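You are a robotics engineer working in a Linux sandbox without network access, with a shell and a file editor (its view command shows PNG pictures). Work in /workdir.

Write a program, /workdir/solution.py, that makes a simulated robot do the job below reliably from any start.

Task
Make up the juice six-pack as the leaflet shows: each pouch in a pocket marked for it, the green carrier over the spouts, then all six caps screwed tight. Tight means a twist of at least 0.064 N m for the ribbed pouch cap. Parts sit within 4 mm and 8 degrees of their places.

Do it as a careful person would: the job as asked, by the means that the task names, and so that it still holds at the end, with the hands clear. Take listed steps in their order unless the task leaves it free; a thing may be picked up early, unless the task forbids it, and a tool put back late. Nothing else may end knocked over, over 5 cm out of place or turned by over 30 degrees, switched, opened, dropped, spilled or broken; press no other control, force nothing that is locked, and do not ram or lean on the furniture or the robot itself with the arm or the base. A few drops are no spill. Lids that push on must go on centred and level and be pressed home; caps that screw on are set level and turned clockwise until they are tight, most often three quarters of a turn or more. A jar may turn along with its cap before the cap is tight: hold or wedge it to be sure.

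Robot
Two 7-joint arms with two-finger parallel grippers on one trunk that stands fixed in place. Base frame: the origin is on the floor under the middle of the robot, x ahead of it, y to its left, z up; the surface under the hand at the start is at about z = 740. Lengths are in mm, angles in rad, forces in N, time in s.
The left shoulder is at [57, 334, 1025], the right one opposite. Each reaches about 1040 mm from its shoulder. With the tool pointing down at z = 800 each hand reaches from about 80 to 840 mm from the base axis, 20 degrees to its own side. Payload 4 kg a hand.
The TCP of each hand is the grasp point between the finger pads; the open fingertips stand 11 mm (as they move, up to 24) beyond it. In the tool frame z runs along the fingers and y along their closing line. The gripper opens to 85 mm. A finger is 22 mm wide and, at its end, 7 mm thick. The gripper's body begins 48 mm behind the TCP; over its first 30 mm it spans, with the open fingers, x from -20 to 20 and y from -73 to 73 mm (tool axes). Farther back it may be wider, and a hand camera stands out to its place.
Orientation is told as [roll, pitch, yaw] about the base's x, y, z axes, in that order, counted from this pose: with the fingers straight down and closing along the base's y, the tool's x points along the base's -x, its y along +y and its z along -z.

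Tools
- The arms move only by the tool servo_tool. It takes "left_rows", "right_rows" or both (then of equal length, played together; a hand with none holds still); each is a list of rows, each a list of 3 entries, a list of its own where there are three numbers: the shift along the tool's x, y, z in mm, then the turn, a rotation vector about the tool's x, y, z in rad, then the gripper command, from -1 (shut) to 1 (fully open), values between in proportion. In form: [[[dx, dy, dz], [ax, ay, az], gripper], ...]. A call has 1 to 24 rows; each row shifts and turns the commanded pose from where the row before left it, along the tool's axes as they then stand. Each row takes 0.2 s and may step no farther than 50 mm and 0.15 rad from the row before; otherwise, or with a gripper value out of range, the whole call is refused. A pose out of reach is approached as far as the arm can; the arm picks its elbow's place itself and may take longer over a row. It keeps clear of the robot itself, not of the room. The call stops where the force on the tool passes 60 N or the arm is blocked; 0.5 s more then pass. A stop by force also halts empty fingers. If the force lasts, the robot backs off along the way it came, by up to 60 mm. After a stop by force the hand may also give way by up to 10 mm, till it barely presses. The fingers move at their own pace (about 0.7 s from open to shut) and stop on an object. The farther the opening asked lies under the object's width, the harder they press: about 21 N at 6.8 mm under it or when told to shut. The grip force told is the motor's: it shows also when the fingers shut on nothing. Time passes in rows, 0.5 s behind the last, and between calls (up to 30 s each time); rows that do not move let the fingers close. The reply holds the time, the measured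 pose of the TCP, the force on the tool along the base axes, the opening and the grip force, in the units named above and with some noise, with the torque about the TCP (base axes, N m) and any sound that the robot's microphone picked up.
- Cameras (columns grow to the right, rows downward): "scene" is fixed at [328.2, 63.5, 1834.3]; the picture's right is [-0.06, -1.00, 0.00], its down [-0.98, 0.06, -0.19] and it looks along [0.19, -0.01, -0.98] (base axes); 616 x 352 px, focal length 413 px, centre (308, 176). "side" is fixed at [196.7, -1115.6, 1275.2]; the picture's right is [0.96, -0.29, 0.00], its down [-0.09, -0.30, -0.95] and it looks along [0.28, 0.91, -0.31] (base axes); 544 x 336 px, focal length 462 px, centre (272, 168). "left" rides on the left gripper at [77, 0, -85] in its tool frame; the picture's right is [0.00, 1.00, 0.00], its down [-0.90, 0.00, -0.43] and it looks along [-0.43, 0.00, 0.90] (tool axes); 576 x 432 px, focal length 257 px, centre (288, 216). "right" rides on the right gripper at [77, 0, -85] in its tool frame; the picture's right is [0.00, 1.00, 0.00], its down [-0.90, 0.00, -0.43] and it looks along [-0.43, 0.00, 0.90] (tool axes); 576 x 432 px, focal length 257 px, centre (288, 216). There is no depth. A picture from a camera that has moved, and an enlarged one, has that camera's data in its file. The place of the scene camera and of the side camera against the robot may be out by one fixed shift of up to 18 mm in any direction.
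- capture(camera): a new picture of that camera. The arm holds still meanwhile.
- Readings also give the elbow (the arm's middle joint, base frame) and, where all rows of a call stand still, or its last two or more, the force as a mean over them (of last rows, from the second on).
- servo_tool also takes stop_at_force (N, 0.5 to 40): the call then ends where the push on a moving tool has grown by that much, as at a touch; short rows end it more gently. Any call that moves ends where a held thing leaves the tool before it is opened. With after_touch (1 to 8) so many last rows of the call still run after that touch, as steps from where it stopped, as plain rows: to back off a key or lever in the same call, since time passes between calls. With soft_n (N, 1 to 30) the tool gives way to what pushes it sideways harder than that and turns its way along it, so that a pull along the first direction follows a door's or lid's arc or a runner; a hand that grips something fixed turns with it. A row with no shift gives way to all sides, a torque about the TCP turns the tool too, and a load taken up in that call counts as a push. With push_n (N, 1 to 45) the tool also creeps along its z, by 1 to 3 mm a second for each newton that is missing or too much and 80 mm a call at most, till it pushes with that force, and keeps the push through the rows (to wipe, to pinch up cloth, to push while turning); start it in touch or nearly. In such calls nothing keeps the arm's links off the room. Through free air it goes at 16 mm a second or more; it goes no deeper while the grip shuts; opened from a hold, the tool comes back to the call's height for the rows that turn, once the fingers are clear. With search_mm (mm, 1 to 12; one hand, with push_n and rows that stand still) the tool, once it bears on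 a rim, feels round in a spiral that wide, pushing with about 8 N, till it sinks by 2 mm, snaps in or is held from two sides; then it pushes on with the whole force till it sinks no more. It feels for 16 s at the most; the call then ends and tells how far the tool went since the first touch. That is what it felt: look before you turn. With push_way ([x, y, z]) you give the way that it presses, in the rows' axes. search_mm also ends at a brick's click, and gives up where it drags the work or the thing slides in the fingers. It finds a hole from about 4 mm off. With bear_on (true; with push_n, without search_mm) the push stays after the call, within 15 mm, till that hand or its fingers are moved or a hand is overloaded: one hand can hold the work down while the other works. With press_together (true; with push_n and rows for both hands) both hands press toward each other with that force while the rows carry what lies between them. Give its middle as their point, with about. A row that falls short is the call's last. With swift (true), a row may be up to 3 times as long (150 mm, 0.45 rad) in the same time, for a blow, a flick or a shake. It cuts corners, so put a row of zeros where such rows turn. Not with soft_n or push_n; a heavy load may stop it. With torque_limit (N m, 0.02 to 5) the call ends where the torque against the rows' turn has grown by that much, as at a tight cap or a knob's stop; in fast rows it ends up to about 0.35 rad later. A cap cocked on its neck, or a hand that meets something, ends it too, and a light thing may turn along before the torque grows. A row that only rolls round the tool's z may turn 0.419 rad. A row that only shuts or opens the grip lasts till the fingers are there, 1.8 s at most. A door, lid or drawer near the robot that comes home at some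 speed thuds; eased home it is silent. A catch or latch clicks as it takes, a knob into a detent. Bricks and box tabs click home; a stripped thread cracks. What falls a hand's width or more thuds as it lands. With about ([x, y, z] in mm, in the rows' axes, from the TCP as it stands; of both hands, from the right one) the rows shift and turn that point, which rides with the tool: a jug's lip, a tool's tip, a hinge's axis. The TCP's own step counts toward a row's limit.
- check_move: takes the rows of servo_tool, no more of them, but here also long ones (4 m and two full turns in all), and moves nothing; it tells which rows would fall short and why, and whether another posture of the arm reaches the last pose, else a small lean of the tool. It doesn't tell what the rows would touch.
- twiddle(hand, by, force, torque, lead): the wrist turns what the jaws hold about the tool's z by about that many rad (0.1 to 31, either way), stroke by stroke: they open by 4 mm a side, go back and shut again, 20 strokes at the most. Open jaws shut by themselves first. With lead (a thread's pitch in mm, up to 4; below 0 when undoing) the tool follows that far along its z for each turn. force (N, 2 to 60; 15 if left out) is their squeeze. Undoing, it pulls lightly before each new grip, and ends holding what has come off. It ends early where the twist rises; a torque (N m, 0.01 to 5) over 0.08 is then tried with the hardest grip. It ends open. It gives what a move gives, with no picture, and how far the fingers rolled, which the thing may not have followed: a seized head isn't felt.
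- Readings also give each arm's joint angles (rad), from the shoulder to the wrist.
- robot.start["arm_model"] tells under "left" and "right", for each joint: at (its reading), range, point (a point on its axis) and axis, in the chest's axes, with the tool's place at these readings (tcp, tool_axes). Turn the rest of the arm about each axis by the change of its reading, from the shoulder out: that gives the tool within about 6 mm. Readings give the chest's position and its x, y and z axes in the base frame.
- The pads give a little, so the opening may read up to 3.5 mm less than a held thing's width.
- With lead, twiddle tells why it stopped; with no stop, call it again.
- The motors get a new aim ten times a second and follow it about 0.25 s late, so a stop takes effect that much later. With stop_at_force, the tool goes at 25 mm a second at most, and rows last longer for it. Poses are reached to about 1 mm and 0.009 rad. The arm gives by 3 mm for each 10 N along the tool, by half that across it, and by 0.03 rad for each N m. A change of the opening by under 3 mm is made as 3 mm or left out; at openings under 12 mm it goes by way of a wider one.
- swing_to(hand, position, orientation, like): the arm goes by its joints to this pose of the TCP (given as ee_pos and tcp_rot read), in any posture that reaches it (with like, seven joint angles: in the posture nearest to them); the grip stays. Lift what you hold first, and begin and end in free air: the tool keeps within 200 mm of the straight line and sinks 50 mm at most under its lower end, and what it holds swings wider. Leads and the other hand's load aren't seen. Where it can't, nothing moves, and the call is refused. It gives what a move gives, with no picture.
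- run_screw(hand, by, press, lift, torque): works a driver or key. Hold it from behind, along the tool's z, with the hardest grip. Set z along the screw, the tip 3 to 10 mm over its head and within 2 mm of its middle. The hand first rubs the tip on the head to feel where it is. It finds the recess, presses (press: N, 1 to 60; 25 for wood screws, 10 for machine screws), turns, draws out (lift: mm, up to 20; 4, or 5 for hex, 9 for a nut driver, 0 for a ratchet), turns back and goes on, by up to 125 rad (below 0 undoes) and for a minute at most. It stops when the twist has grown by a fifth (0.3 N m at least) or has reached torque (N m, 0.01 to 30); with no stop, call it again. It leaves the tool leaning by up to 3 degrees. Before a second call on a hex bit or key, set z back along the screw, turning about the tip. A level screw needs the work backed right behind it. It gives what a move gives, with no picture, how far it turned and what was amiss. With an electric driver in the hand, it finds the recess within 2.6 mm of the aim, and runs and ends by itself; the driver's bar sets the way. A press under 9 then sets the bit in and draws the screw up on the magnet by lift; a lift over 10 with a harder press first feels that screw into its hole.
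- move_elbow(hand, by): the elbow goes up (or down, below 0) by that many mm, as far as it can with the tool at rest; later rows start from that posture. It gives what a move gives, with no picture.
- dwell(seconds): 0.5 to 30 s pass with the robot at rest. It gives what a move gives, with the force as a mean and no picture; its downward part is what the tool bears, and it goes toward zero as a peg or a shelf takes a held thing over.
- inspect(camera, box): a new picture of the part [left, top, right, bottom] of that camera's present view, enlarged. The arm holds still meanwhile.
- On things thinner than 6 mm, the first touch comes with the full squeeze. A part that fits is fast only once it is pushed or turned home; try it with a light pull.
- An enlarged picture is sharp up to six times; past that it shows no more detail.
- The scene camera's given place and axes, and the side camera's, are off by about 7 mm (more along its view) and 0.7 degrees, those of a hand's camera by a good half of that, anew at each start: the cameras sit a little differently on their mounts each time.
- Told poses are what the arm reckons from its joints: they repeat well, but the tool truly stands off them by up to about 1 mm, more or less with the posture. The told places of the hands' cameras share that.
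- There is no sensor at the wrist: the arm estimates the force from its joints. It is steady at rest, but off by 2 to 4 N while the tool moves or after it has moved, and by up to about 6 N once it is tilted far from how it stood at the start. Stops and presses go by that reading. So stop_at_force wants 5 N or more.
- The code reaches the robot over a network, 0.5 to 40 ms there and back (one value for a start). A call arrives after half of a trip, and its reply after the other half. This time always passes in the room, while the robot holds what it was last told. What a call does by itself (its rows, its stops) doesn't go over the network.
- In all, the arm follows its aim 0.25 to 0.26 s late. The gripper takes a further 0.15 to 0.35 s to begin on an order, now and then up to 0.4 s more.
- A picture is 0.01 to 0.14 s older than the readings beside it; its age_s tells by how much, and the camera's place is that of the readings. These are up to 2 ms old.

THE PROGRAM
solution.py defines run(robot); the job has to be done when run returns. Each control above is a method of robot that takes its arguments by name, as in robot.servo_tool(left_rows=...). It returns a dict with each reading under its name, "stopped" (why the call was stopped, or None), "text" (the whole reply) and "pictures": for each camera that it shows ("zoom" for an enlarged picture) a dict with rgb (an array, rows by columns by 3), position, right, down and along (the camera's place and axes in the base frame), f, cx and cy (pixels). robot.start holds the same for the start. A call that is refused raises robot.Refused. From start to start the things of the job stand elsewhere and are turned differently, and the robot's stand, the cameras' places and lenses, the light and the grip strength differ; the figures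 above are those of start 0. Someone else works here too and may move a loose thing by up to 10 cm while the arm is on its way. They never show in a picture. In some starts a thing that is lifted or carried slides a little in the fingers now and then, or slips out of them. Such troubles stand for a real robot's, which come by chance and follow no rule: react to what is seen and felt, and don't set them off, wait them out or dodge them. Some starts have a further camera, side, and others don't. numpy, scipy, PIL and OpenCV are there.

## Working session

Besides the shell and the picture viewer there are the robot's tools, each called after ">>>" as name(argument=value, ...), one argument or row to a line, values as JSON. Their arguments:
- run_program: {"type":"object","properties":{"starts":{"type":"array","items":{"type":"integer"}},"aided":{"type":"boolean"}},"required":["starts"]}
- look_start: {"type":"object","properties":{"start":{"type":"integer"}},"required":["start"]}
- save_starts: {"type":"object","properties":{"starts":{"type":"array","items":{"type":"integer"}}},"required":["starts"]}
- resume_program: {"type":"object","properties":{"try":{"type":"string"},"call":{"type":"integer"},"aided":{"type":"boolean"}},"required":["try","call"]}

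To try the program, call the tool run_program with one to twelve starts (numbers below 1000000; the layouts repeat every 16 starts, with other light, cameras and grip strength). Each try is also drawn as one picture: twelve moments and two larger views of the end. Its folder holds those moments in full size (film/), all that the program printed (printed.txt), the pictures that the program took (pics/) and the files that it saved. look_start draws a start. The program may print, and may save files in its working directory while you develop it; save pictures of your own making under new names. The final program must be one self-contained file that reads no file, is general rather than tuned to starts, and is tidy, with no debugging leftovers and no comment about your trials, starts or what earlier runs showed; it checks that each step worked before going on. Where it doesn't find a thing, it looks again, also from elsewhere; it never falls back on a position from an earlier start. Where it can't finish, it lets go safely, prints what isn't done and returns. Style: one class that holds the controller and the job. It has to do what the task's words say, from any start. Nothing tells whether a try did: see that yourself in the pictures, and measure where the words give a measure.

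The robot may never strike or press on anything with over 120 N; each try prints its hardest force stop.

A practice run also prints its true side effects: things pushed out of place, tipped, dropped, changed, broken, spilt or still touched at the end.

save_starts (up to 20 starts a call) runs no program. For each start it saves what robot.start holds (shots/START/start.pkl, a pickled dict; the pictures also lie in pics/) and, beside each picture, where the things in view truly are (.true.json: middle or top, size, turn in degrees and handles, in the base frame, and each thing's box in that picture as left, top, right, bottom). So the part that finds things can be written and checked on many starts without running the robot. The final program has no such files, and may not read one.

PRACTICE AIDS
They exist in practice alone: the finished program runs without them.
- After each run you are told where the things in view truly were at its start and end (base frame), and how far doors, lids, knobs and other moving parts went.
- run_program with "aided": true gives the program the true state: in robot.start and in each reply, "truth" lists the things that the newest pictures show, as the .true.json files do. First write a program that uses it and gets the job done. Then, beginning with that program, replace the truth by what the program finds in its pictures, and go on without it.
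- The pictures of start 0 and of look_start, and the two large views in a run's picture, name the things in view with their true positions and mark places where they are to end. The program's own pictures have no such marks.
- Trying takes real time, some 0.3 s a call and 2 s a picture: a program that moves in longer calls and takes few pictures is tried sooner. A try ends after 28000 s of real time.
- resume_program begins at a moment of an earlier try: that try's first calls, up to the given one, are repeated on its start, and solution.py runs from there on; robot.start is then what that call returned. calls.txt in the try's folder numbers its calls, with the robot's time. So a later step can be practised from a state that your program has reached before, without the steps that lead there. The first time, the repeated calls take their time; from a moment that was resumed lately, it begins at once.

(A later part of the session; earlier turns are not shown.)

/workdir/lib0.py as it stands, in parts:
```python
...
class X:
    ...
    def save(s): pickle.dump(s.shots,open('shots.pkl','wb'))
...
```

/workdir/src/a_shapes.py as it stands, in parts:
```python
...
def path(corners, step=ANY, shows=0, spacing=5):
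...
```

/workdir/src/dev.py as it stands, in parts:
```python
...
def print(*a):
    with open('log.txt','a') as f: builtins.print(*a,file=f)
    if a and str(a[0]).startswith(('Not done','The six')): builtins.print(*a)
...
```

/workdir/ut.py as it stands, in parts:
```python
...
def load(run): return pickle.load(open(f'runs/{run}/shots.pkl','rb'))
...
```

```bash
cd /workdir && sed -n 760,1105p solution.py
```

```text
            if score > 0.6 and not self.at_seat(pouch.seat, "cap"):
                self.things.append(found("cap", pose, pouch.seat))
        for score, pose in self.search(views, CAP_SHAPE, 0, 1.5, count=12):
            if score > 0.7 and self.in_the_open(pose) and len(self.loose("cap") + self.seated("cap")) < len(GRID):
                around = placed(pose, circle((0, 0, CAP_HEIGHT), 24)[:, :3])
                if self.tint(views, around)[0] < 0.5 and np.median(self.colours(views, around)) < 1.3:
                    self.things.append(found("cap", pose))

    def free_spot(self):
        """A bare place near the robot, as far from the things as can be."""
        def clearance(spot):
            colours = self.colours(self.overview, placed(spot, np.vstack([circle((0, 0, 0), radius)[:, :3] for radius in (10, 35)])))
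            bare = len(colours) and np.mean(np.abs(colours - 1).max(axis=1) < 0.25) > 0.95
            gaps = [apart(spot, thing.pose) - (140 if thing.kind in ("jig", "carrier") else 20) for thing in self.things]
            return min(gaps + [90]) - abs(spot[1, 3] - 200) / 20 - 1000 * (not bare)

        return max((standing(x, y, self.table) for x in range(380, 500, 20) for y in range(-120, 200, 20)), key=clearance)

    # ------------------------------------------------------------------ looking closely

    def locate(self, hand, thing, turn=False):
        """Find a thing from where the hand is. True if it is about where it was thought to be."""
        views = [self.look(hand)]
        pose = self.spot(views, thing.kind, thing.pose)
        if pose is None:
            return False
        if thing.kind in FLAVOURS:
            pose = standing(*pose[:3, 3], yaw_of(thing.pose))
            pose = self.pouch_turned(views, pose) if turn else pose
        thing.pose = pose
        return True

    def find_held(self, view):
        """Correct a hand's grip by how its view shows the cap or the carrier to sit in the fingers."""
        hand, kind = view.hand, self.held[view.hand].kind
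        pose = view.tool @ np.linalg.inv(self.grip[hand])
        if kind == "cap":
            pose = standing(*pose[:3, 3], self.heading(hand, view.tool))
            seen, share = self.refine([view], CAP_SHAPE, pose, (1.5, 0.5, 2), reaches=(10, 6, 3, 2))
        elif kind == "carrier":
            seen, share = self.refine([view], CARRIER_SHAPE, pose, (2, 3, 3), (0.05, 0.03, 0.03), (12, 8, 4, 2))
        else:
            return
        if share > 0.3:
            self.grip[hand] = self.grip[hand] @ np.linalg.inv(view.tool) @ pose @ np.linalg.inv(seen) @ view.tool

    def overlook(self, hand, like=None):
        """Two views of the whole pack, with the hand turned about like this pose as far as it can be."""
        top = frame(placed(self.jig.pose, GRID_IN_JIG + (0, 0, POUCH_HEIGHT)))
        angles = np.array([(heading, lean) for heading in HEADINGS for lean in LEANS[:7]])
        pairs = np.array([[top @ leaning(*turn) @ frame((-42, side, -96)) for side in (-48, 48)] for turn in angles])
        pairs[..., 2, 3] += np.maximum(self.safe_height(hand) - (pairs[..., 2, 3] + pairs[..., 2, :3] @ PINCH), 0)
        cost = self.strain(hand, pairs, self.opening[hand]).reshape(-1, 2).sum(axis=1)
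        if like is None:
            cost += 30 * (angles[:, 1] - 0.4) ** 2
        else:
            cost += 30 * (angles[:, 1] - np.arccos(-like[2, 2].clip(-1, 1))) ** 2
            cost += 3 * wrapped(angles[:, 0] - self.heading(hand, like)) ** 2
        views = []
        for pose in pairs[cost.argmin()]:
            self.travel(hand, pose)
            views.append(self.look(hand))
        return views

    def inspect(self, hand, like=None):
        """Look at the pack from two sides and measure each thing on it. True if they are all there."""
        views, count = self.overlook(hand, like), len(self.things)
        if not self.find_pack(views, 15):
            return False
        pose, share = self.refine(views, JIG_SHAPE, self.jig.pose, (2, 2, 0), (0, 0, 0.02))
        self.jig.pose = pose if share > 0.3 else self.jig.pose
        if self.seated("carrier") and not self.seated("cap"):
            seen = self.refine(views, CARRIER_SHAPE, self.carrier.pose, (1, 1, 4), (0.05, 0.05, 0.01), (8, 5, 3, 2))[0]
            self.carrier_home = placed(seen, GRID)[:, 2].max() < self.carrier_seat()[2, 3] + 4.5
        for pouch in self.seated(*FLAVOURS):
            cap = self.at_seat(pouch.seat, "cap")
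            thing, covered = cap or pouch, self.seated("carrier") and not cap
            if covered:
                pose, share = self.refine(views, BORE_SHAPE, pouch.pose, (2, 2, 0), reaches=(5, 3, 2))
            else:
                pose, share = self.refine(views, CAP_SHAPE if cap else FLANGE_SHAPE, thing.pose, (2, 2, 3), reaches=(8, 5, 3, 2))
            if share > 0.35:
                thing.pose = pose
            elif not covered:
                self.things = self.others(thing)
        return len(self.things) == count

    # ------------------------------------------------------------------ handling

    def loose(self, kind):
        return [thing for thing in self.things if thing.kind == kind and thing.seat is None]

    def seated(self, *kinds):
        return [thing for thing in self.things if thing.kind in kinds and thing.seat is not None]

    def at_seat(self, seat, *kinds):
        return next((thing for thing in self.seated(*kinds) if thing.seat == seat), None)

    def take(self, thing, plan):
        """Pick a thing up as planned, going by looks from close by. True if it is in the hand."""
        hand = plan.hand
        if not np.isfinite(plan.cost):
            return False
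        self.take_turn(hand)
        self.opening[hand] = GRIPS[thing.kind].opening
        if not self.travel(hand, raised(thing.pose @ plan.grip, HOVER)) or not self.locate(hand, thing, turn=True):
            return False
        self.move(hand, raised(thing.pose @ plan.grip, HOVER))
        if self.lower(hand, thing.pose @ plan.grip) > 3 or not self.locate(hand, thing):
            return False
        if apart(self.tool(hand), thing.pose @ plan.grip) > 4:
            return False
        self.move(hand, thing.pose @ plan.grip)
        self.jaws(hand, 0)
        if not self.holding(hand, thing.kind):
            return False
        self.held[hand], self.grip[hand], self.origin = thing, plan.grip, thing.pose
        thing.seat = None
        return self.move(hand, raised(self.aim[hand], HOVER), step=15) and self.holding(hand)

    def release(self, hand):
        """Open the jaws where they are and draw them up."""
        thing, self.held[hand] = self.held[hand], None
        if thing:
            thing.pose = self.tool(hand) @ np.linalg.inv(self.grip[hand])
        if self.opening[hand] < 20:
            self.jaws(hand, GRIPS[thing.kind if thing else "cap"].opening)
        self.move(hand, raised(self.aim[hand], HOVER), step=15)

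    def put(self, hand, goal, slack, over_pack):
        """Lower the held thing to the pose that goal() gives after a look. True if it is home there."""
        def hover():
            return self.travel(hand, raised(goal() @ self.grip[hand], HOVER + 5)) and self.holding(hand)

        for nudge in NUDGES:
            if not hover():
                return False
            view = self.look(hand)
            if over_pack and not self.find_pack([view], 3):
                if not (self.find_pack(self.overlook(hand, self.aim[hand]), 15) and hover()):
                    return False
                view = self.look(hand)
            self.find_held(view)
            end = frame(nudge) @ goal() @ self.grip[hand]
            self.move(hand, raised(end, HOVER))
            short = self.lower(hand, raised(end, -2))
            if not self.holding(hand):
                return False
            if short < slack:
                self.release(hand)
                return True
            self.move(hand, raised(end, HOVER + 5), step=15)
        return False

    def let_go(self):
        """Set what a hand still holds back where it was taken, and open."""
        for hand in SIDES:
            if self.held[hand] and self.holding(hand):
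                self.travel(hand, raised(self.origin @ self.grip[hand], HOVER))
                self.lower(hand, raised(self.origin @ self.grip[hand], -5))
            if self.held[hand] or self.opening[hand] == 0:
                self.release(hand)

    # ------------------------------------------------------------------ the job

    def pocket(self, seat):
        return self.jig.pose @ frame(GRID[seat] + GRID_IN_JIG)

    def barred_caps(self):
        """The caps that the finished pack would bar the way to."""
        pack = [found("carrier", raised(self.jig.pose @ frame(GRID_IN_JIG), FLANGE_HEIGHT))]
        pack += [found("kale", self.pocket(seat)) for seat in range(len(GRID))]
        return [cap for cap in self.loose("cap")
                if min(self.cap_grips(hand, cap, cap.pose, self.others(cap) + pack)[0][:7].min() for hand in SIDES) > 4]

    def bring_out(self, cap):
        """Move a cap to a free place on the table."""
        spot = self.free_spot()
        plan = self.plan_cap(cap, lambda hand: self.cap_grips(hand, cap, spot, self.others(cap)))
        if not (self.take(cap, plan) and self.put(plan.hand, lambda: spot @ plan.turn, 8, over_pack=False)):
            return False
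        cap.pose = spot
        return self.locate(plan.hand, cap)

    def filled(self, seat):
        """Whether a pouch of the flavour that it is marked for stands home in this pocket."""
        pouch = self.at_seat(seat, self.columns[seat // 3])
        if pouch is None or self.seated("carrier"):
            return pouch is not None
        return apart(pouch.pose, self.pocket(seat)) < 3.7 and abs(pouch.pose[2, 3] - self.pocket(seat)[2, 3]) < 3.7

    def fill(self, seat):
        """Stand a pouch of the right flavour in a pocket, or set the one that is there right."""
        flavour = self.columns[seat // 3]
        pouch = self.at_seat(seat, flavour) or max(self.loose(flavour), key=lambda thing: thing.pose[0, 3], default=None)
        if pouch is None:
            return False
        plan = self.plan_carry(pouch, self.pocket(seat))
        if not (self.take(pouch, plan) and self.put(plan.hand, lambda: self.pocket(seat) @ plan.turn, 15, over_pack=True)):
            return False
        pouch.pose = self.pocket(seat) @ plan.turn
        if not self.locate(plan.hand, pouch):
            return False
        pouch.seat = seat
        return self.filled(seat)

    def carrier_seat(self):
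        """The carrier's pose on the pouches' flanges, with its holes round the spouts as they stand."""
        spouts = np.array([self.at_seat(seat, *FLAVOURS).pose[:3, 3] for seat in range(len(GRID))])
        middle = spouts.mean(axis=0)
        yaw = np.angle(((spouts - middle) @ (1, 1j, 0) * (GRID @ (1, -1j, 0))).sum())
        return standing(*middle[:2], self.pocket(0)[2, 3] + FLANGE_HEIGHT, yaw)

    def fit_carrier(self):
        """Lay the carrier over the six spouts, or lay it anew if it hangs on one."""
        if self.carrier is None:
            return False
        plan = self.plan_carry(self.carrier, self.carrier_seat())
        if not self.inspect(plan.hand, self.carrier_seat() @ plan.turn @ plan.grip):
            return False
        if self.carrier_home or not all(self.filled(seat) for seat in range(len(GRID))):
            return self.carrier_home
        for pouch in self.seated(*FLAVOURS):
            pouch.pose[2, 3] = self.pocket(0)[2, 3]
        if not (self.take(self.carrier, plan) and self.put(plan.hand, lambda: self.carrier_seat() @ plan.turn, 8, over_pack=False)):
            return False
        self.carrier.seat, self.carrier.pose = 0, self.carrier_seat()
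        if not self.inspect(plan.hand):
            self.carrier.seat = None
        return self.carrier_home

    def set_cap(self, pouch):
        """Set a cap level on this pouch's spout."""
        def goal():
            return frame(placed(pouch.pose, (0, 0, CAP_SET)))

        ends = {hand: self.screw_grips(hand, pouch, 0) for hand in SIDES}
        plans = [(self.plan_cap(cap, ends.get), cap) for cap in self.loose("cap")]
        if not plans:
            return False
        plan, cap = min(plans, key=lambda choice: choice[0].cost)
        if not (self.take(cap, plan) and self.put(plan.hand, lambda: goal() @ plan.turn, 6, over_pack=True)):
            return False
        cap.pose, self.turned[pouch.seat], self.tight[pouch.seat] = goal(), 0.0, False
        if self.locate(plan.hand, cap):
            cap.seat = pouch.seat
        return cap.seat is not None

    def screw(self, pouch):
        """Turn the cap on this pouch clockwise until it is tight, easing it toward the pocket's middle."""
        seat, cap = pouch.seat, self.at_seat(pouch.seat, "cap")
        choices = {hand: self.screw_grips(hand, pouch, STROKE) for hand in SIDES}
        hand = min(SIDES, key=lambda hand: choices[hand][0].min() + (hand != self.at_work))
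        best = choices[hand][0].argmin()
        lean, first = LEANS[best], choices[hand][1][best] + STROKE / 2

        def at(angle, turned):
            x, y = cap.pose[:2, 3] + (self.pocket(seat) - cap.pose)[:2, 3] * 0.6 * turned / THREAD_TURN
            height = pouch.pose[2, 3] + CAP_SET - THREAD_LEAD * turned / (2 * np.pi)
            return frame((x, y, height)) @ grasp("cap", first - angle, lean)

        self.take_turn(hand)
        self.opening[hand] = 40
        near = apart(frame(placed(self.aim[hand], PINCH)), cap.pose) < 10
        (self.move if near else self.travel)(hand, raised(at(0, self.turned[seat]), HOVER))
        if not self.locate(hand, cap) or self.lower(hand, at(0, self.turned[seat])) > 3:
            self.things = self.others(cap)
            return False
        sweep = THREAD_TURN / np.ceil(THREAD_TURN / STROKE)
        angles = np.linspace(0, sweep, 11)
        while self.turned[seat] < THREAD_TURN - sweep / 2:
            self.jaws(hand, 0)
            if not self.holding(hand, "cap"):
                return False
            steps = [(at(angle, self.turned[seat] + angle), 0) for angle in angles[1:]]
            steps += [(steps[-1][0], 0), (steps[-1][0], 40)]
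            self.turned[seat] += sweep
            if not self.play(hand, steps + [(at(angle, self.turned[seat]), 40) for angle in angles[-2::-1]]):
                return False
        cost, headings = self.screw_grips(hand, pouch, STROKE / 4)
        best = np.argmin(cost + 10 * LEANS)
        lean, first = LEANS[best], headings[best] + STROKE / 8
        firm = self.tighten(hand, at(0, THREAD_TURN), lean)
        self.release(hand)
        cap.pose[2, 3] = pouch.pose[2, 3] + CAP_HOME
        self.tight[seat] = self.inspect(hand) and firm and cap.pose[2, 3] - pouch.pose[2, 3] < CAP_HOME + 3.2
        return self.tight[seat]

    def tighten(self, hand, pose, lean):
        """Give the cap short turns till it stops the wrist at once, or twice running. True if it does."""
        stops = 0
        for _ in range(15):
            self.move(hand, pose)
            self.now = self.robot.twiddle(hand=hand, by=0.3, lead=THREAD_LEAD, torque=TIGHT + 0.23 * lean)
            self.aim[hand], self.opening[hand] = self.tool(hand), 40
            stops = stops + 1 if "twist" in (self.now["stopped"] or "") else 0
            if stops == 2 or (stops and abs(self.now["fingers rolled"]) < 0.08):
                return True
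        return False

    def open_steps(self):
        """What is left of the leaflet's first unfinished stage. A step is what is amiss, a method and its arguments."""
        if self.jig is None:
            return [("the jig was not found", lambda: False)]
        seats = sorted(range(len(GRID)), key=lambda seat: -self.pocket(seat)[0, 3])
        barred = [] if self.seated(*FLAVOURS) else self.barred_caps()
        steps = [("a cap is out of reach", self.bring_out, cap) for cap in barred]
        steps += [(f"pocket {seat + 1} lacks its {flavour} pouch", self.fill, seat)
                  for flavour in FLAVOURS for seat in seats if self.columns[seat // 3] == flavour and not self.filled(seat)]
        if steps or not self.carrier_home:
            return steps or [("the carrier is not over the spouts", self.fit_carrier)]
        for seat in seats:
            pouch = self.at_seat(seat, *FLAVOURS)
            if not self.at_seat(seat, "cap"):
                steps.append((f"the pouch in pocket {seat + 1} has no cap", self.set_cap, pouch))
            elif not self.tight[seat]:
                steps.append((f"the cap over pocket {seat + 1} is not tight", self.screw, pouch))
        return steps

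    def work(self):
        """Do step after step; where one fails, let go, look the table over anew and try again."""
        for hand in SIDES:
            self.park(hand)
        self.survey()
        tries = Counter()
        while steps := [step for step in self.open_steps() if tries[step[0]] < TRIES]:
            amiss, method, *arguments = steps[0]
            tries[amiss] += 1
            if not method(*arguments):
                self.let_go()
                self.survey()

    def run(self):
        try:
            self.work()
        except self.robot.Refused as refusal:
            print(f"The robot refused a move: {refusal}")
        amiss = "; ".join(step[0] for step in self.open_steps())
        print(f"Not done: {amiss}. Any later steps were left." if amiss else "The six-pack is made up.")
        self.let_go()
        if self.at_work:
            self.park(self.at_work)


def run(robot):
    SixPack(robot).run()
```

```bash
cd /workdir && ls runs/022_start40 && for d in runs/022_start*; do echo "== $d"; cat $d/printed.txt; grep -c twiddle $d/calls.txt; done; grep twiddle runs/022_start40/calls.txt | head -20
```

```text
calls.txt
film
film.png
pics
printed.txt
solution.py
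== runs/022_start40
The six-pack is made up.
7
== runs/022_start41
The six-pack is made up.
7
== runs/022_start42
The six-pack is made up.
6
== runs/022_start43
The six-pack is made up.
7
== runs/022_start44
The six-pack is made up.
6
== runs/022_start45
The six-pack is made up.
6
== runs/022_start46
The six-pack is made up.
6
== runs/022_start47
The six-pack is made up.
7
== runs/022_start48
The six-pack is made up.
6
== runs/022_start49
The six-pack is made up.
6
== runs/022_start50
The six-pack is made up.
7
== runs/022_start51
The six-pack is made up.
7
171 329.5 s twiddle
173 342.8 s twiddle
212 435.7 s twiddle
251 530.6 s twiddle
290 624.2 s twiddle
329 715.4 s twiddle
368 806.8 s twiddle
```

```bash
cd /workdir && ls runs/022_start40/film && python3 -c "
from PIL import Image
import glob
for f in sorted(glob.glob('runs/022_start40/film/*'))[-4:]:
    print(f, Image.open(f).size)
print(Image.open('runs/022_start40/film.png').size)
"; ls runs/022_start40/pics | tail -5; tail -12 runs/022_start40/calls.txt
```

```text
00_0s.png
01_29s.png
02_72s.png
03_99s.png
04_142s.png
05_185s.png
06_260s.png
07_330s.png
08_459s.png
09_570s.png
10_754s.png
11_816s.png
runs/022_start40/film/08_459s.png (640, 400)
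runs/022_start40/film/09_570s.png (640, 400)
runs/022_start40/film/10_754s.png (640, 400)
runs/022_start40/film/11_816s.png (640, 400)
(1280, 1000)
399_left.png
421_left.json
421_left.png
423_left.json
423_left.png
364 786.3 s servo_tool
365 787.6 s servo_tool
366 793.0 s servo_tool
367 794.8 s servo_tool
368 806.8 s twiddle
369 808.1 s servo_tool
370 810.5 s servo_tool
371 810.5 s capture
372 811.9 s servo_tool
373 811.9 s capture
374 813.1 s servo_tool
375 816.3 s swing_to
```

View /workdir/runs/022_start40/film.png

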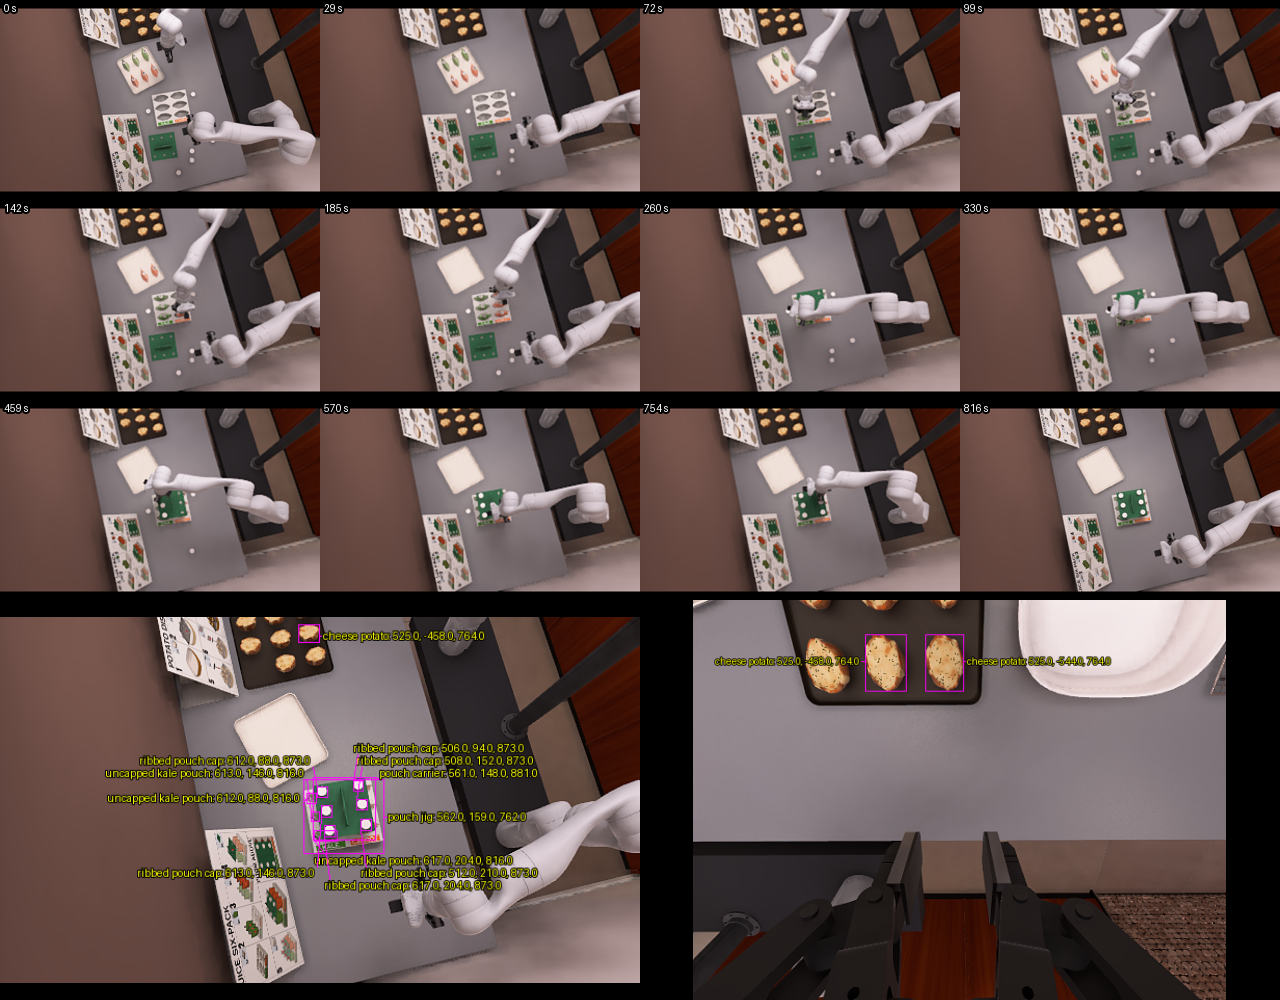

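```bash
cd /workdir && python3 -c "
from PIL import Image, ImageDraw
import glob
sheet = Image.new('RGB', (4*432, 3*324))
for i, s in enumerate(range(40, 52)):
    fs = sorted(glob.glob(f'runs/022_start{s}/pics/*.png'))
    im = Image.open(fs[-1]).convert('RGB').resize((432, 324))
    ImageDraw.Draw(im).text((4, 4), f'{s} ' + fs[-1].split('/')[-1], fill=(255, 255, 0))
    sheet.paste(im, (432*(i%4), 324*(i//4)))
sheet.save('/tmp/end_sheet_022.png')
"
```

```text
(no output)
```

View /tmp/end_sheet_022.png

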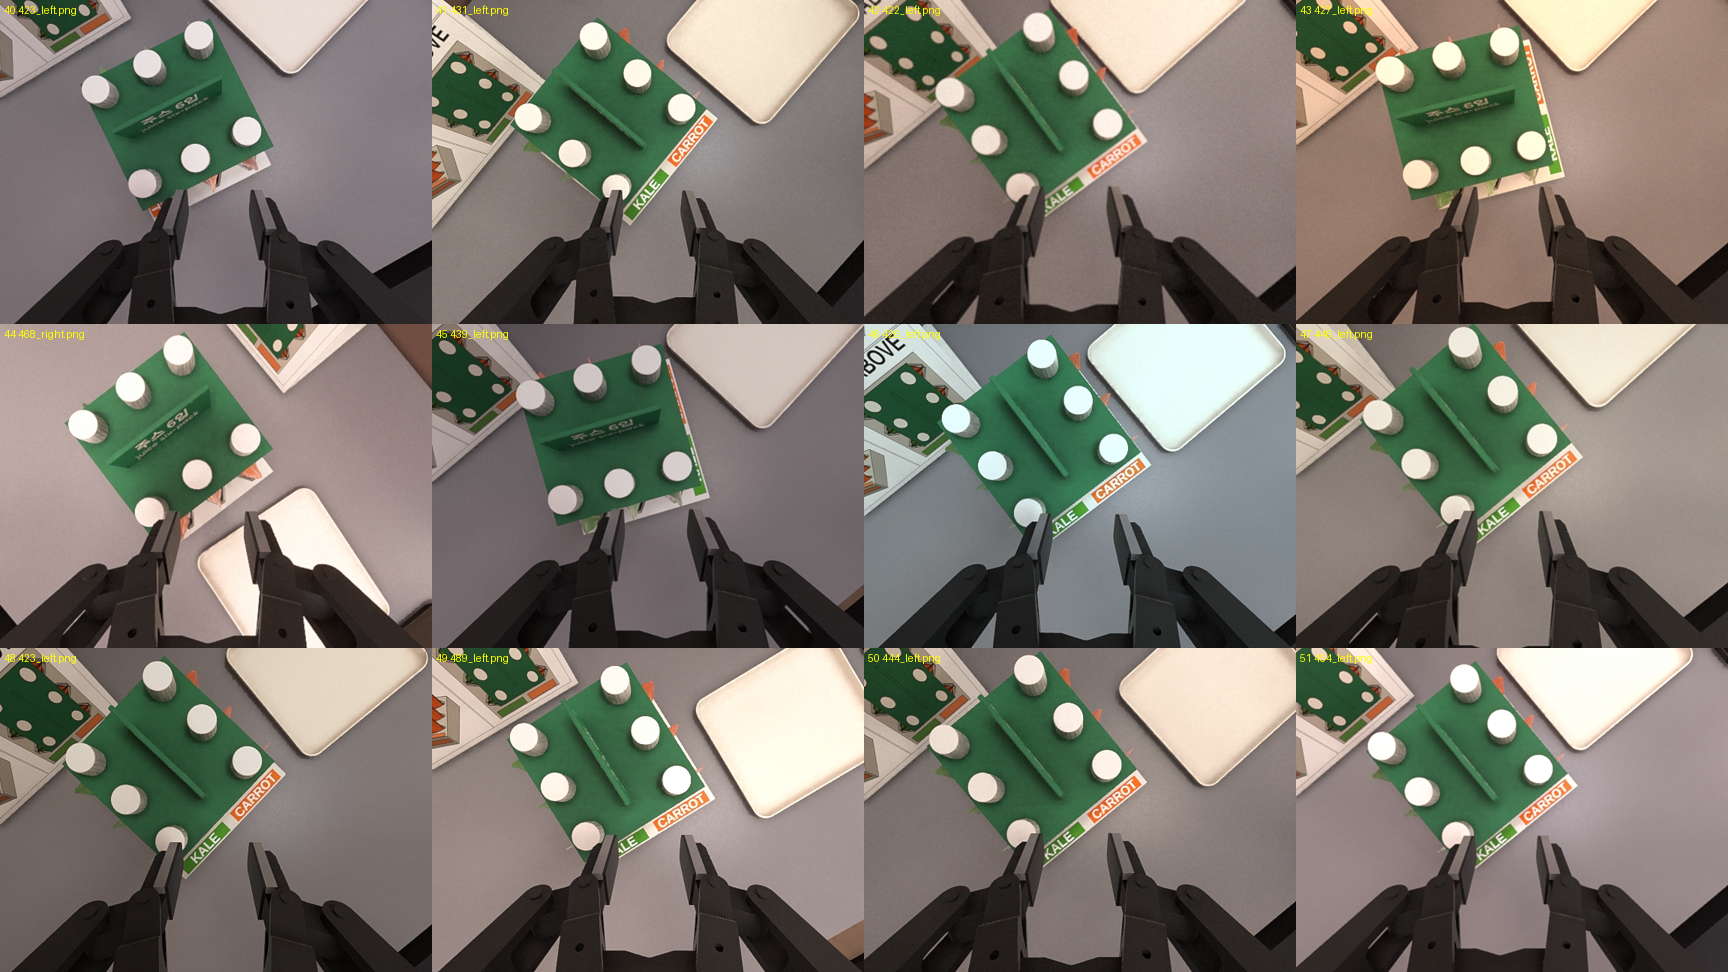

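```bash
cd /workdir && for s in $(seq 40 51); do d=runs/022_start$s; echo "$s calls=$(wc -l < $d/calls.txt) captures=$(grep -c capture $d/calls.txt) swings: $(grep swing_to $d/calls.txt | awk '{printf "%s(%ss) ", $1, $2}')"; done; echo; awk 'length > 120 {print FILENAME": "FNR": "length}' solution.py | wc -l; awk 'length > 120 {print FILENAME":"FNR": "length}' src/a_*.py src/b_ctrl.py src/c_*.py src/d_job.py; cat mkclean.py; cat mkdev.sh
```

```text
40 calls=375 captures=82 swings: 1(8.4s) 2(14.6s) 9(28.6s) 16(50.0s) 115(204.7s) 375(816.3s) 
41 calls=384 captures=82 swings: 1(7.8s) 2(17.9s) 9(31.6s) 16(52.5s) 112(191.7s) 136(228.8s) 343(716.7s) 384(811.3s) 
42 calls=374 captures=82 swings: 1(8.5s) 2(14.7s) 9(28.7s) 16(50.8s) 110(189.4s) 374(786.8s) 
43 calls=379 captures=82 swings: 1(8.4s) 2(14.6s) 9(28.4s) 16(49.6s) 116(199.5s) 379(810.7s) 
44 calls=420 captures=97 swings: 1(7.9s) 2(13.9s) 9(27.9s) 33(75.2s) 134(219.2s) 366(731.0s) 420(842.8s) 
45 calls=392 captures=88 swings: 1(8.4s) 2(14.4s) 9(28.2s) 16(50.4s) 116(199.8s) 241(453.6s) 312(625.7s) 392(812.1s) 
46 calls=377 captures=82 swings: 1(7.8s) 2(13.9s) 9(27.8s) 16(49.5s) 112(189.3s) 377(786.0s) 
47 calls=399 captures=86 swings: 1(8.9s) 2(15.2s) 9(29.3s) 34(79.8s) 138(230.4s) 399(828.1s) 
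48 calls=376 captures=82 swings: 1(8.9s) 2(18.1s) 9(32.1s) 16(52.1s) 111(192.8s) 376(785.9s) 
49 calls=441 captures=100 swings: 1(8.2s) 2(14.5s) 9(28.3s) 40(94.6s) 121(232.4s) 160(287.6s) 177(314.2s) 441(911.1s) 
50 calls=396 captures=86 swings: 1(8.0s) 2(14.3s) 9(28.2s) 33(77.9s) 129(218.4s) 396(820.5s) 
51 calls=386 captures=86 swings: 1(8.6s) 2(14.8s) 9(29.0s) 16(50.1s) 108(188.9s) 217(420.1s) 264(531.5s) 386(824.6s) 

23
src/a_shapes.py:49: 129
src/a_shapes.py:52: 132
src/a_shapes.py:66: 134
src/a_shapes.py:68: 133
src/a_shapes.py:81: 124
src/a_shapes.py:82: 121
src/b_ctrl.py:136: 126
src/b_ctrl.py:153: 122
src/b_ctrl.py:240: 122
src/c_see.py:8: 123
src/c_see.py:123: 128
src/c_see.py:125: 124
src/c_survey.py:41: 121
src/c_survey.py:53: 129
src/c_survey.py:137: 124
src/c_survey.py:155: 133
src/c_survey.py:157: 121
src/c_survey.py:160: 122
src/c_survey.py:226: 129
src/d_job.py:109: 121
src/d_job.py:113: 123
src/d_job.py:139: 132
src/d_job.py:224: 124
s=''.join(open('src/'+f).read() for f in ('a_head.py','a_shapes.py','b_ctrl.py','c_see.py','c_survey.py','d_job.py'))
s=''.join(l for l in s.splitlines(True) if not l.lstrip().startswith('self.note('))
assert 'note' not in s
open('solution.py','w').write(s+'\n\ndef run(robot):\n    SixPack(robot).run()\n')
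cat src/a_head.py src/a_shapes.py src/b_ctrl.py src/c_see.py src/c_survey.py src/d_job.py src/dev.py > solution.py; python3 -m pyflakes solution.py 2>/dev/null || python3 -c "import solution"
```

```bash
cd /workdir && cat > /tmp/sheet.py <<'EOF'
import sys, glob, os
from PIL import Image, ImageDraw
run, lo, hi, out = sys.argv[1], int(sys.argv[2]), int(sys.argv[3]), sys.argv[4]
fs = sorted(glob.glob(f'runs/{run}/pics/*.png'))[lo:hi]
cols = 6
sheet = Image.new('RGB', (cols*288, ((len(fs)+cols-1)//cols)*216))
for i, f in enumerate(fs):
    im = Image.open(f).convert('RGB').resize((288, 216))
    ImageDraw.Draw(im).text((4, 4), os.path.basename(f), fill=(255, 255, 0))
    sheet.paste(im, (288*(i%cols), 216*(i//cols)))
sheet.save(out)
EOF
for s in 44 49; do ls runs/022_start$s/pics/*.png | wc -l; grep -n -E "twiddle|swing|elbow" runs/022_start$s/calls.txt | awk '{printf "%s %s | ", $1, $4}'; echo; done
python3 /tmp/sheet.py 022_start49 10 58 /tmp/s49.png
```

```text
101
1:1 swing_to | 2:2 swing_to | 9:9 swing_to | 33:33 swing_to | 134:134 swing_to | 190:190 twiddle | 229:229 twiddle | 268:268 twiddle | 307:307 twiddle | 352:352 twiddle | 366:366 swing_to | 413:413 twiddle | 420:420 swing_to | 
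104
1:1 swing_to | 2:2 swing_to | 9:9 swing_to | 26:26 move_elbow | 40:40 swing_to | 121:121 swing_to | 160:160 swing_to | 177:177 swing_to | 239:239 twiddle | 278:278 twiddle | 317:317 twiddle | 356:356 twiddle | 395:395 twiddle | 434:434 twiddle | 441:441 swing_to | 
```

View /tmp/s49.png

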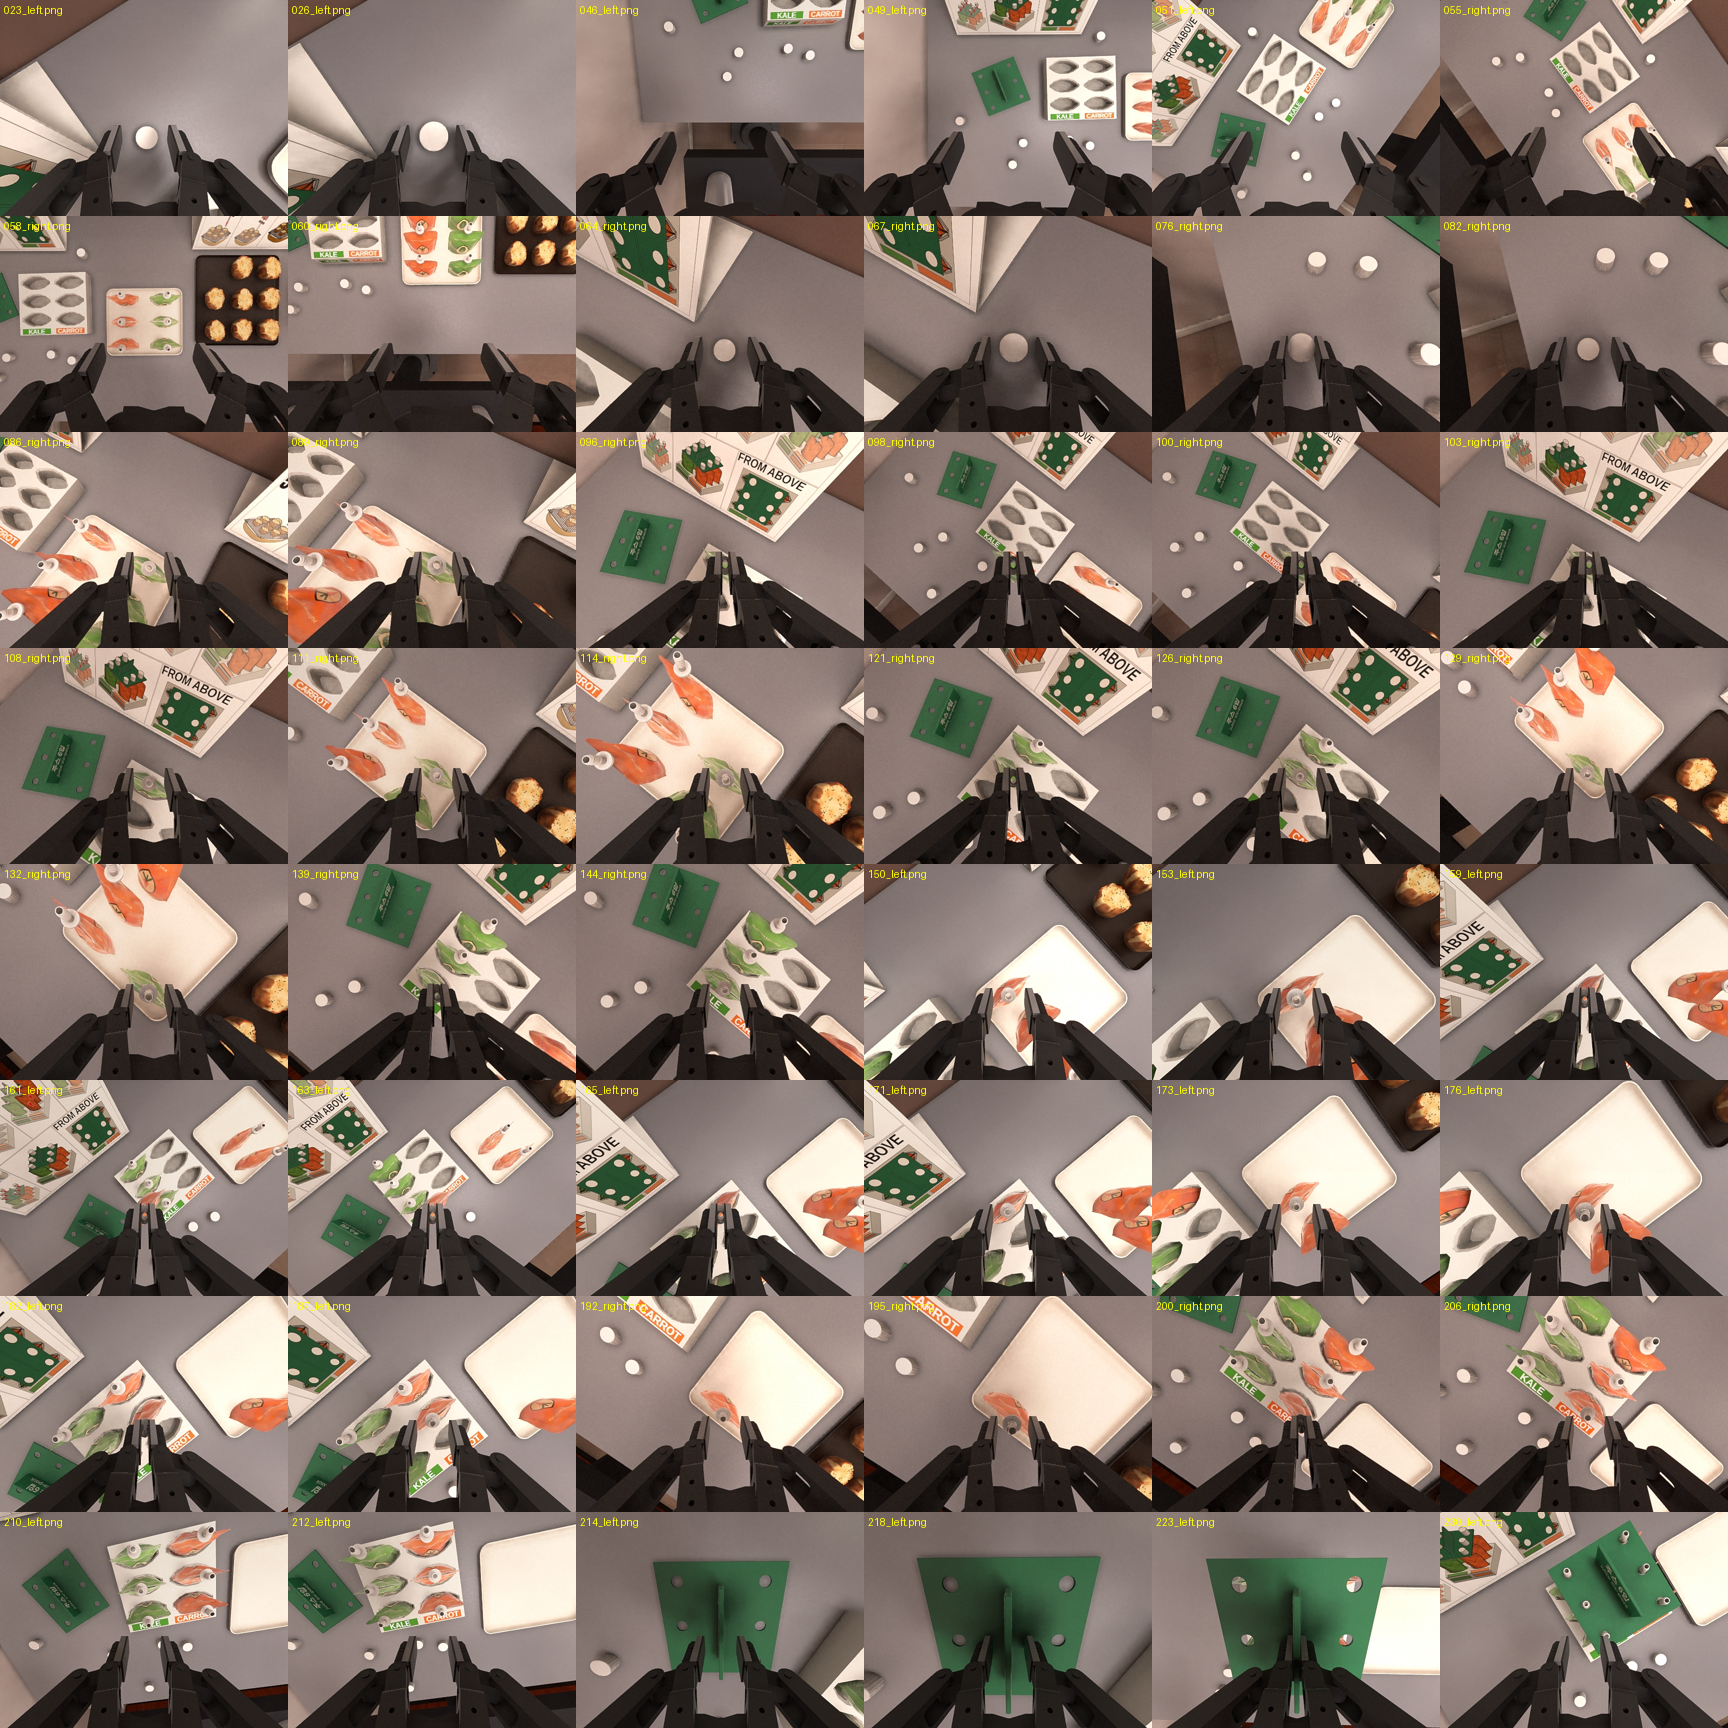

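```bash
cd /workdir && sed -n 15,42p runs/022_start49/calls.txt; ls runs/022_start49/pics/*.png | head -14; python3 - <<'EOF'
import json
for n in ('023','026','064','067'):
    import glob
    f=glob.glob(f'/workdir/runs/022_start49/pics/{n}_*.json')[0]
    d=json.load(open(f)); print(n,{k:d[k] for k in d if k in('position','along','right')})
EOF
cat src/dev.py
```

```text
15 34.7 s capture
16 51.8 s servo_tool
17 51.8 s capture
18 52.6 s servo_tool
19 55.3 s servo_tool
20 55.3 s capture
21 56.0 s servo_tool
22 57.7 s servo_tool
23 59.1 s servo_tool
24 60.8 s servo_tool
25 65.0 s servo_tool
26 66.8 s move_elbow
27 71.1 s servo_tool
28 72.8 s servo_tool
29 75.8 s servo_tool
30 76.7 s servo_tool
31 78.3 s servo_tool
32 79.6 s servo_tool
33 83.7 s servo_tool
34 86.6 s servo_tool
35 86.6 s capture
36 89.1 s servo_tool
37 89.1 s capture
38 91.8 s servo_tool
39 91.9 s capture
40 94.6 s swing_to
41 99.5 s servo_tool
42 99.5 s capture
runs/022_start49/pics/000_left.png
runs/022_start49/pics/000_right.png
runs/022_start49/pics/000_scene.png
runs/022_start49/pics/000_side.png
runs/022_start49/pics/006_right.png
runs/022_start49/pics/009_right.png
runs/022_start49/pics/011_right.png
runs/022_start49/pics/015_left.png
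runs/022_start49/pics/017_left.png
runs/022_start49/pics/020_left.png
runs/022_start49/pics/023_left.png
runs/022_start49/pics/026_left.png
runs/022_start49/pics/046_left.png
runs/022_start49/pics/049_left.png
023 {'position': [877.7, 19.9, 922.9], 'right': [-0.642, -0.7667, -0.0014], 'along': [0.1914, -0.1586, -0.9687]}
026 {'position': [876.6, 18.9, 883.2], 'right': [-0.6417, -0.767, -0.0016], 'along': [0.1916, -0.1584, -0.9686]}
064 {'position': [876.6, 13.1, 921.2], 'right': [0.4979, -0.8672, 0.0012], 'along': [0.2144, 0.1218, -0.9691]}
067 {'position': [875.7, 11.8, 881.8], 'right': [0.5035, -0.864, -0.0019], 'along': [0.2155, 0.1277, -0.9681]}


import pickle, builtins, traceback, os
def print(*a):
    with open('log.txt','a') as f: builtins.print(*a,file=f)
    if a and str(a[0]).startswith(('Not done','The six')): builtins.print(*a)
KINDS={'pouch jig':'jig','pouch carrier':'carrier','ribbed pouch cap':'cap','uncapped kale pouch':'kale','uncapped carrot pouch':'carrot'}
HALF={'jig':22,'carrier':21.5,'cap':9.5,'kale':62,'carrot':62}
r1=lambda v:np.round(np.asarray(v,float),1).tolist()
r2=lambda v:np.round(np.asarray(v,float),2).tolist()
class Tap:
    def __init__(s,robot): s.r=robot; s.last=None
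    def __getattr__(s,k): return getattr(s.r,k)
    def capture(s,camera): s.last=s.r.capture(camera=camera); return s.last
class Dev(SixPack):
    n=0; truth=(); tag=''
    def err(self,kind,pose):
        c=placed(pose,(0,0,HALF[kind])); T=[t for t in self.truth if KINDS.get(t['name'])==kind]
        if not T: return ''
        t=min(T,key=lambda t:np.linalg.norm(t['centre']-c))
        return f"err {r1(c-t['centre'])}"+('' if kind=='cap' else f" {np.degrees(wrapped(2*(yaw_of(pose)-np.radians(t['yaw'])))/2):.1f}")+(f" TILT {t['tilt']}" if t['tilt']>1 else '')
    def note(self,what,*a):
        if what=='spot': self.sp=r2(a[1:]); return
        if what=='inhand':
            th,sh,p,q=a; d=np.linalg.inv(p)@q
            print('  inhand',self.n,th.kind,r2(sh),r1(d[:3,3]),r1(np.degrees(turn_of(d))),self.err(th.kind,q))
        elif what=='inspect':
            th,sh,q=a; ref=self.carrier_seat() if th.kind=='carrier' else self.pocket(th.seat)
            if self.seated('carrier') and th.kind!='carrier': ref=raised(self.carrier.pose@frame(GRID[th.seat]),-106)
            print('   insp',self.n,th.kind,th.seat,r2(sh),r1(q[:3,3]-ref[:3,3]),r1(np.degrees(np.arccos(min(q[2,2],1)))),self.err(th.kind,q))
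        elif what=='tw': print('  tw',r1(np.degrees(a[0])),self.now.get('fingers rolled'),(self.now['stopped'] or '')[:25])
        elif what=='step': print('STEP',a[0],self.now['time'])
        else: print(' ',what,*a)
    def play(self,hand,steps,**o):
        ok=super().play(hand,steps,**o)
        if not ok and not o: print('  !play',hand,self.now['time'],self.now['stopped'],r1(self.now[hand+'_ee_pos']),r1(steps[-1][0][:3,3]),r1(self.now[hand+'_force']),self.now[hand+'_opening'])
        if 'sound' in self.now['text'] or 'heard' in self.now['text']: print('  SOUND',[l for l in self.now['text'].split('\n') if 'sound' in l or 'heard' in l])
        return ok
    def look(self,hand):
        v=super().look(hand); r=self.robot.last; self.n+=1; self.truth=r.get('truth',())
        os.makedirs('sh',exist_ok=True)
        idx=lambda t:next((i for i,o in enumerate(self.things) if o is t),None)
        pic=dict(r['pictures'][hand]); pic['png']=cv2.imencode('.png',np.asarray(pic.pop('rgb'),np.uint8))[1]
        pickle.dump(dict(tag=self.tag,hand=hand,pic=pic,truth=self.truth,tool=v.tool,opening=v.opening,grip=self.grip[hand],mount=self.mount,grey=self.grey,
            things=[(t.kind,t.pose,t.seat) for t in self.things],thing=idx(self.subject),held=idx(self.held[hand]),time=self.now['time']),open(f'sh/{self.n:03d}.pkl','wb'))
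        self.alltruth=getattr(self,'alltruth',[])+list(self.truth)
        return v
    subject=None
    def pack_top(self): return self.carrier if self.seated("carrier") else self.jig
    def survey(self):
        self.tag,self.subject,self.alltruth='survey',None,[]
        super().survey(); self.truth=self.alltruth
        print('survey',self.n,self.now['time'],len(self.things),self.wall,self.table,[r2(np.r_[m[:3,3],np.degrees(turn_of(m))]) for m in self.mount.values()] if self.surveys==1 else '')
        print('   ',' | '.join(f"{t.kind}{'' if t.seat is None else t.seat} {self.err(t.kind,t.pose)[4:] or r1(t.pose[:2,3])}" for t in self.things))
    def locate(self,hand,thing,turn=False):
        self.tag,self.subject='locate',thing; p=thing.pose
        ok=super().locate(hand,thing,turn)
        print('  loc' if ok else '  !LOC',self.n,thing.kind,self.sp,r1((thing.pose-p)[:2,3]),self.err(thing.kind,thing.pose))
        return ok
    def find_pack(self,views,reach):
        p=self.pack_top().pose; ok=super().find_pack(views,reach); t=self.pack_top()
        print('  pack' if ok else ('  (pack' if reach<5 else '  !PACK'),self.n,reach,t.kind,self.sp,r1((t.pose-p)[:2,3]),r1(np.degrees(wrapped(yaw_of(t.pose)-yaw_of(p)))),self.err(t.kind,t.pose))
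        return ok
    def put(self,*a,**k):
        self.tag,self.subject='sight',None
        ok=super().put(*a,**k)
        if not ok: print('  !PUT',self.now['time'],self.now[a[0]+'_opening'],r1(self.now[a[0]+'_ee_pos']))
        return ok
    def screw(self,*a):
        ok=super().screw(*a)
        if not ok: print('  !SCREW',self.now['time'])
        return ok
    def inspect(self,*a):
        self.tag,self.subject='inspect',None; p=self.pack_top().pose
        ok=super().inspect(*a); t=self.pack_top()
        if not ok: print('  !INSPECT',self.n)
        return ok
    def lower(self,hand,goal):
        s=super().lower(hand,goal)
        if self.held[hand] or s>0: print('  lower',r1(s),r1(self.now[hand+'_force']),(self.now['stopped'] or '')[:40])
        return s
    def take(self,thing,plan):
        ok=super().take(thing,plan); hand=plan.hand
        print('  take' if ok else '  !TAKE',thing.kind,hand,r1(thing.pose[:2,3]),'cost',r1(plan.cost),'lean',round(np.degrees(np.arccos(-plan.grip[2,2]))),self.now[hand+'_opening'],self.now[hand+'_finger_force'])
        return ok
    def tuck_elbow(self,hand):
        e=self.now[hand+'_elbow']; super().tuck_elbow(hand)
        if e[1]>self.wall-95: print('  tuck',e,self.now[hand+'_elbow'],self.wall)
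def run(robot):
    os.makedirs('sh',exist_ok=True); pickle.dump({k:v for k,v in robot.start.items() if k!='pictures'},open('sh/start.pkl','wb'))
    d=Dev(Tap(robot))
    try: d.run()
    except Exception: print(traceback.format_exc()); builtins.print('EXCEPTION')
    print('end',d.now['time'])
```

```bash
cd /workdir && python3 - <<'EOF'
from PIL import Image
ims=[Image.open(f'runs/022_start49/pics/{n}.png').convert('RGB') for n in ('023_left','026_left')]
import glob
fs=sorted(glob.glob('runs/022_start49/film/*'))[1:4]
print(fs)
sheet=Image.new('RGB',(1920,832))
for i,im in enumerate(ims): sheet.paste(im,(576*i,0))
for i,f in enumerate(fs): sheet.paste(Image.open(f).convert('RGB'),(640*i,432))
sheet.save('/tmp/s49b.png')
EOF
```

```text
['runs/022_start49/film/01_52s.png', 'runs/022_start49/film/02_77s.png', 'runs/022_start49/film/03_126s.png']
```

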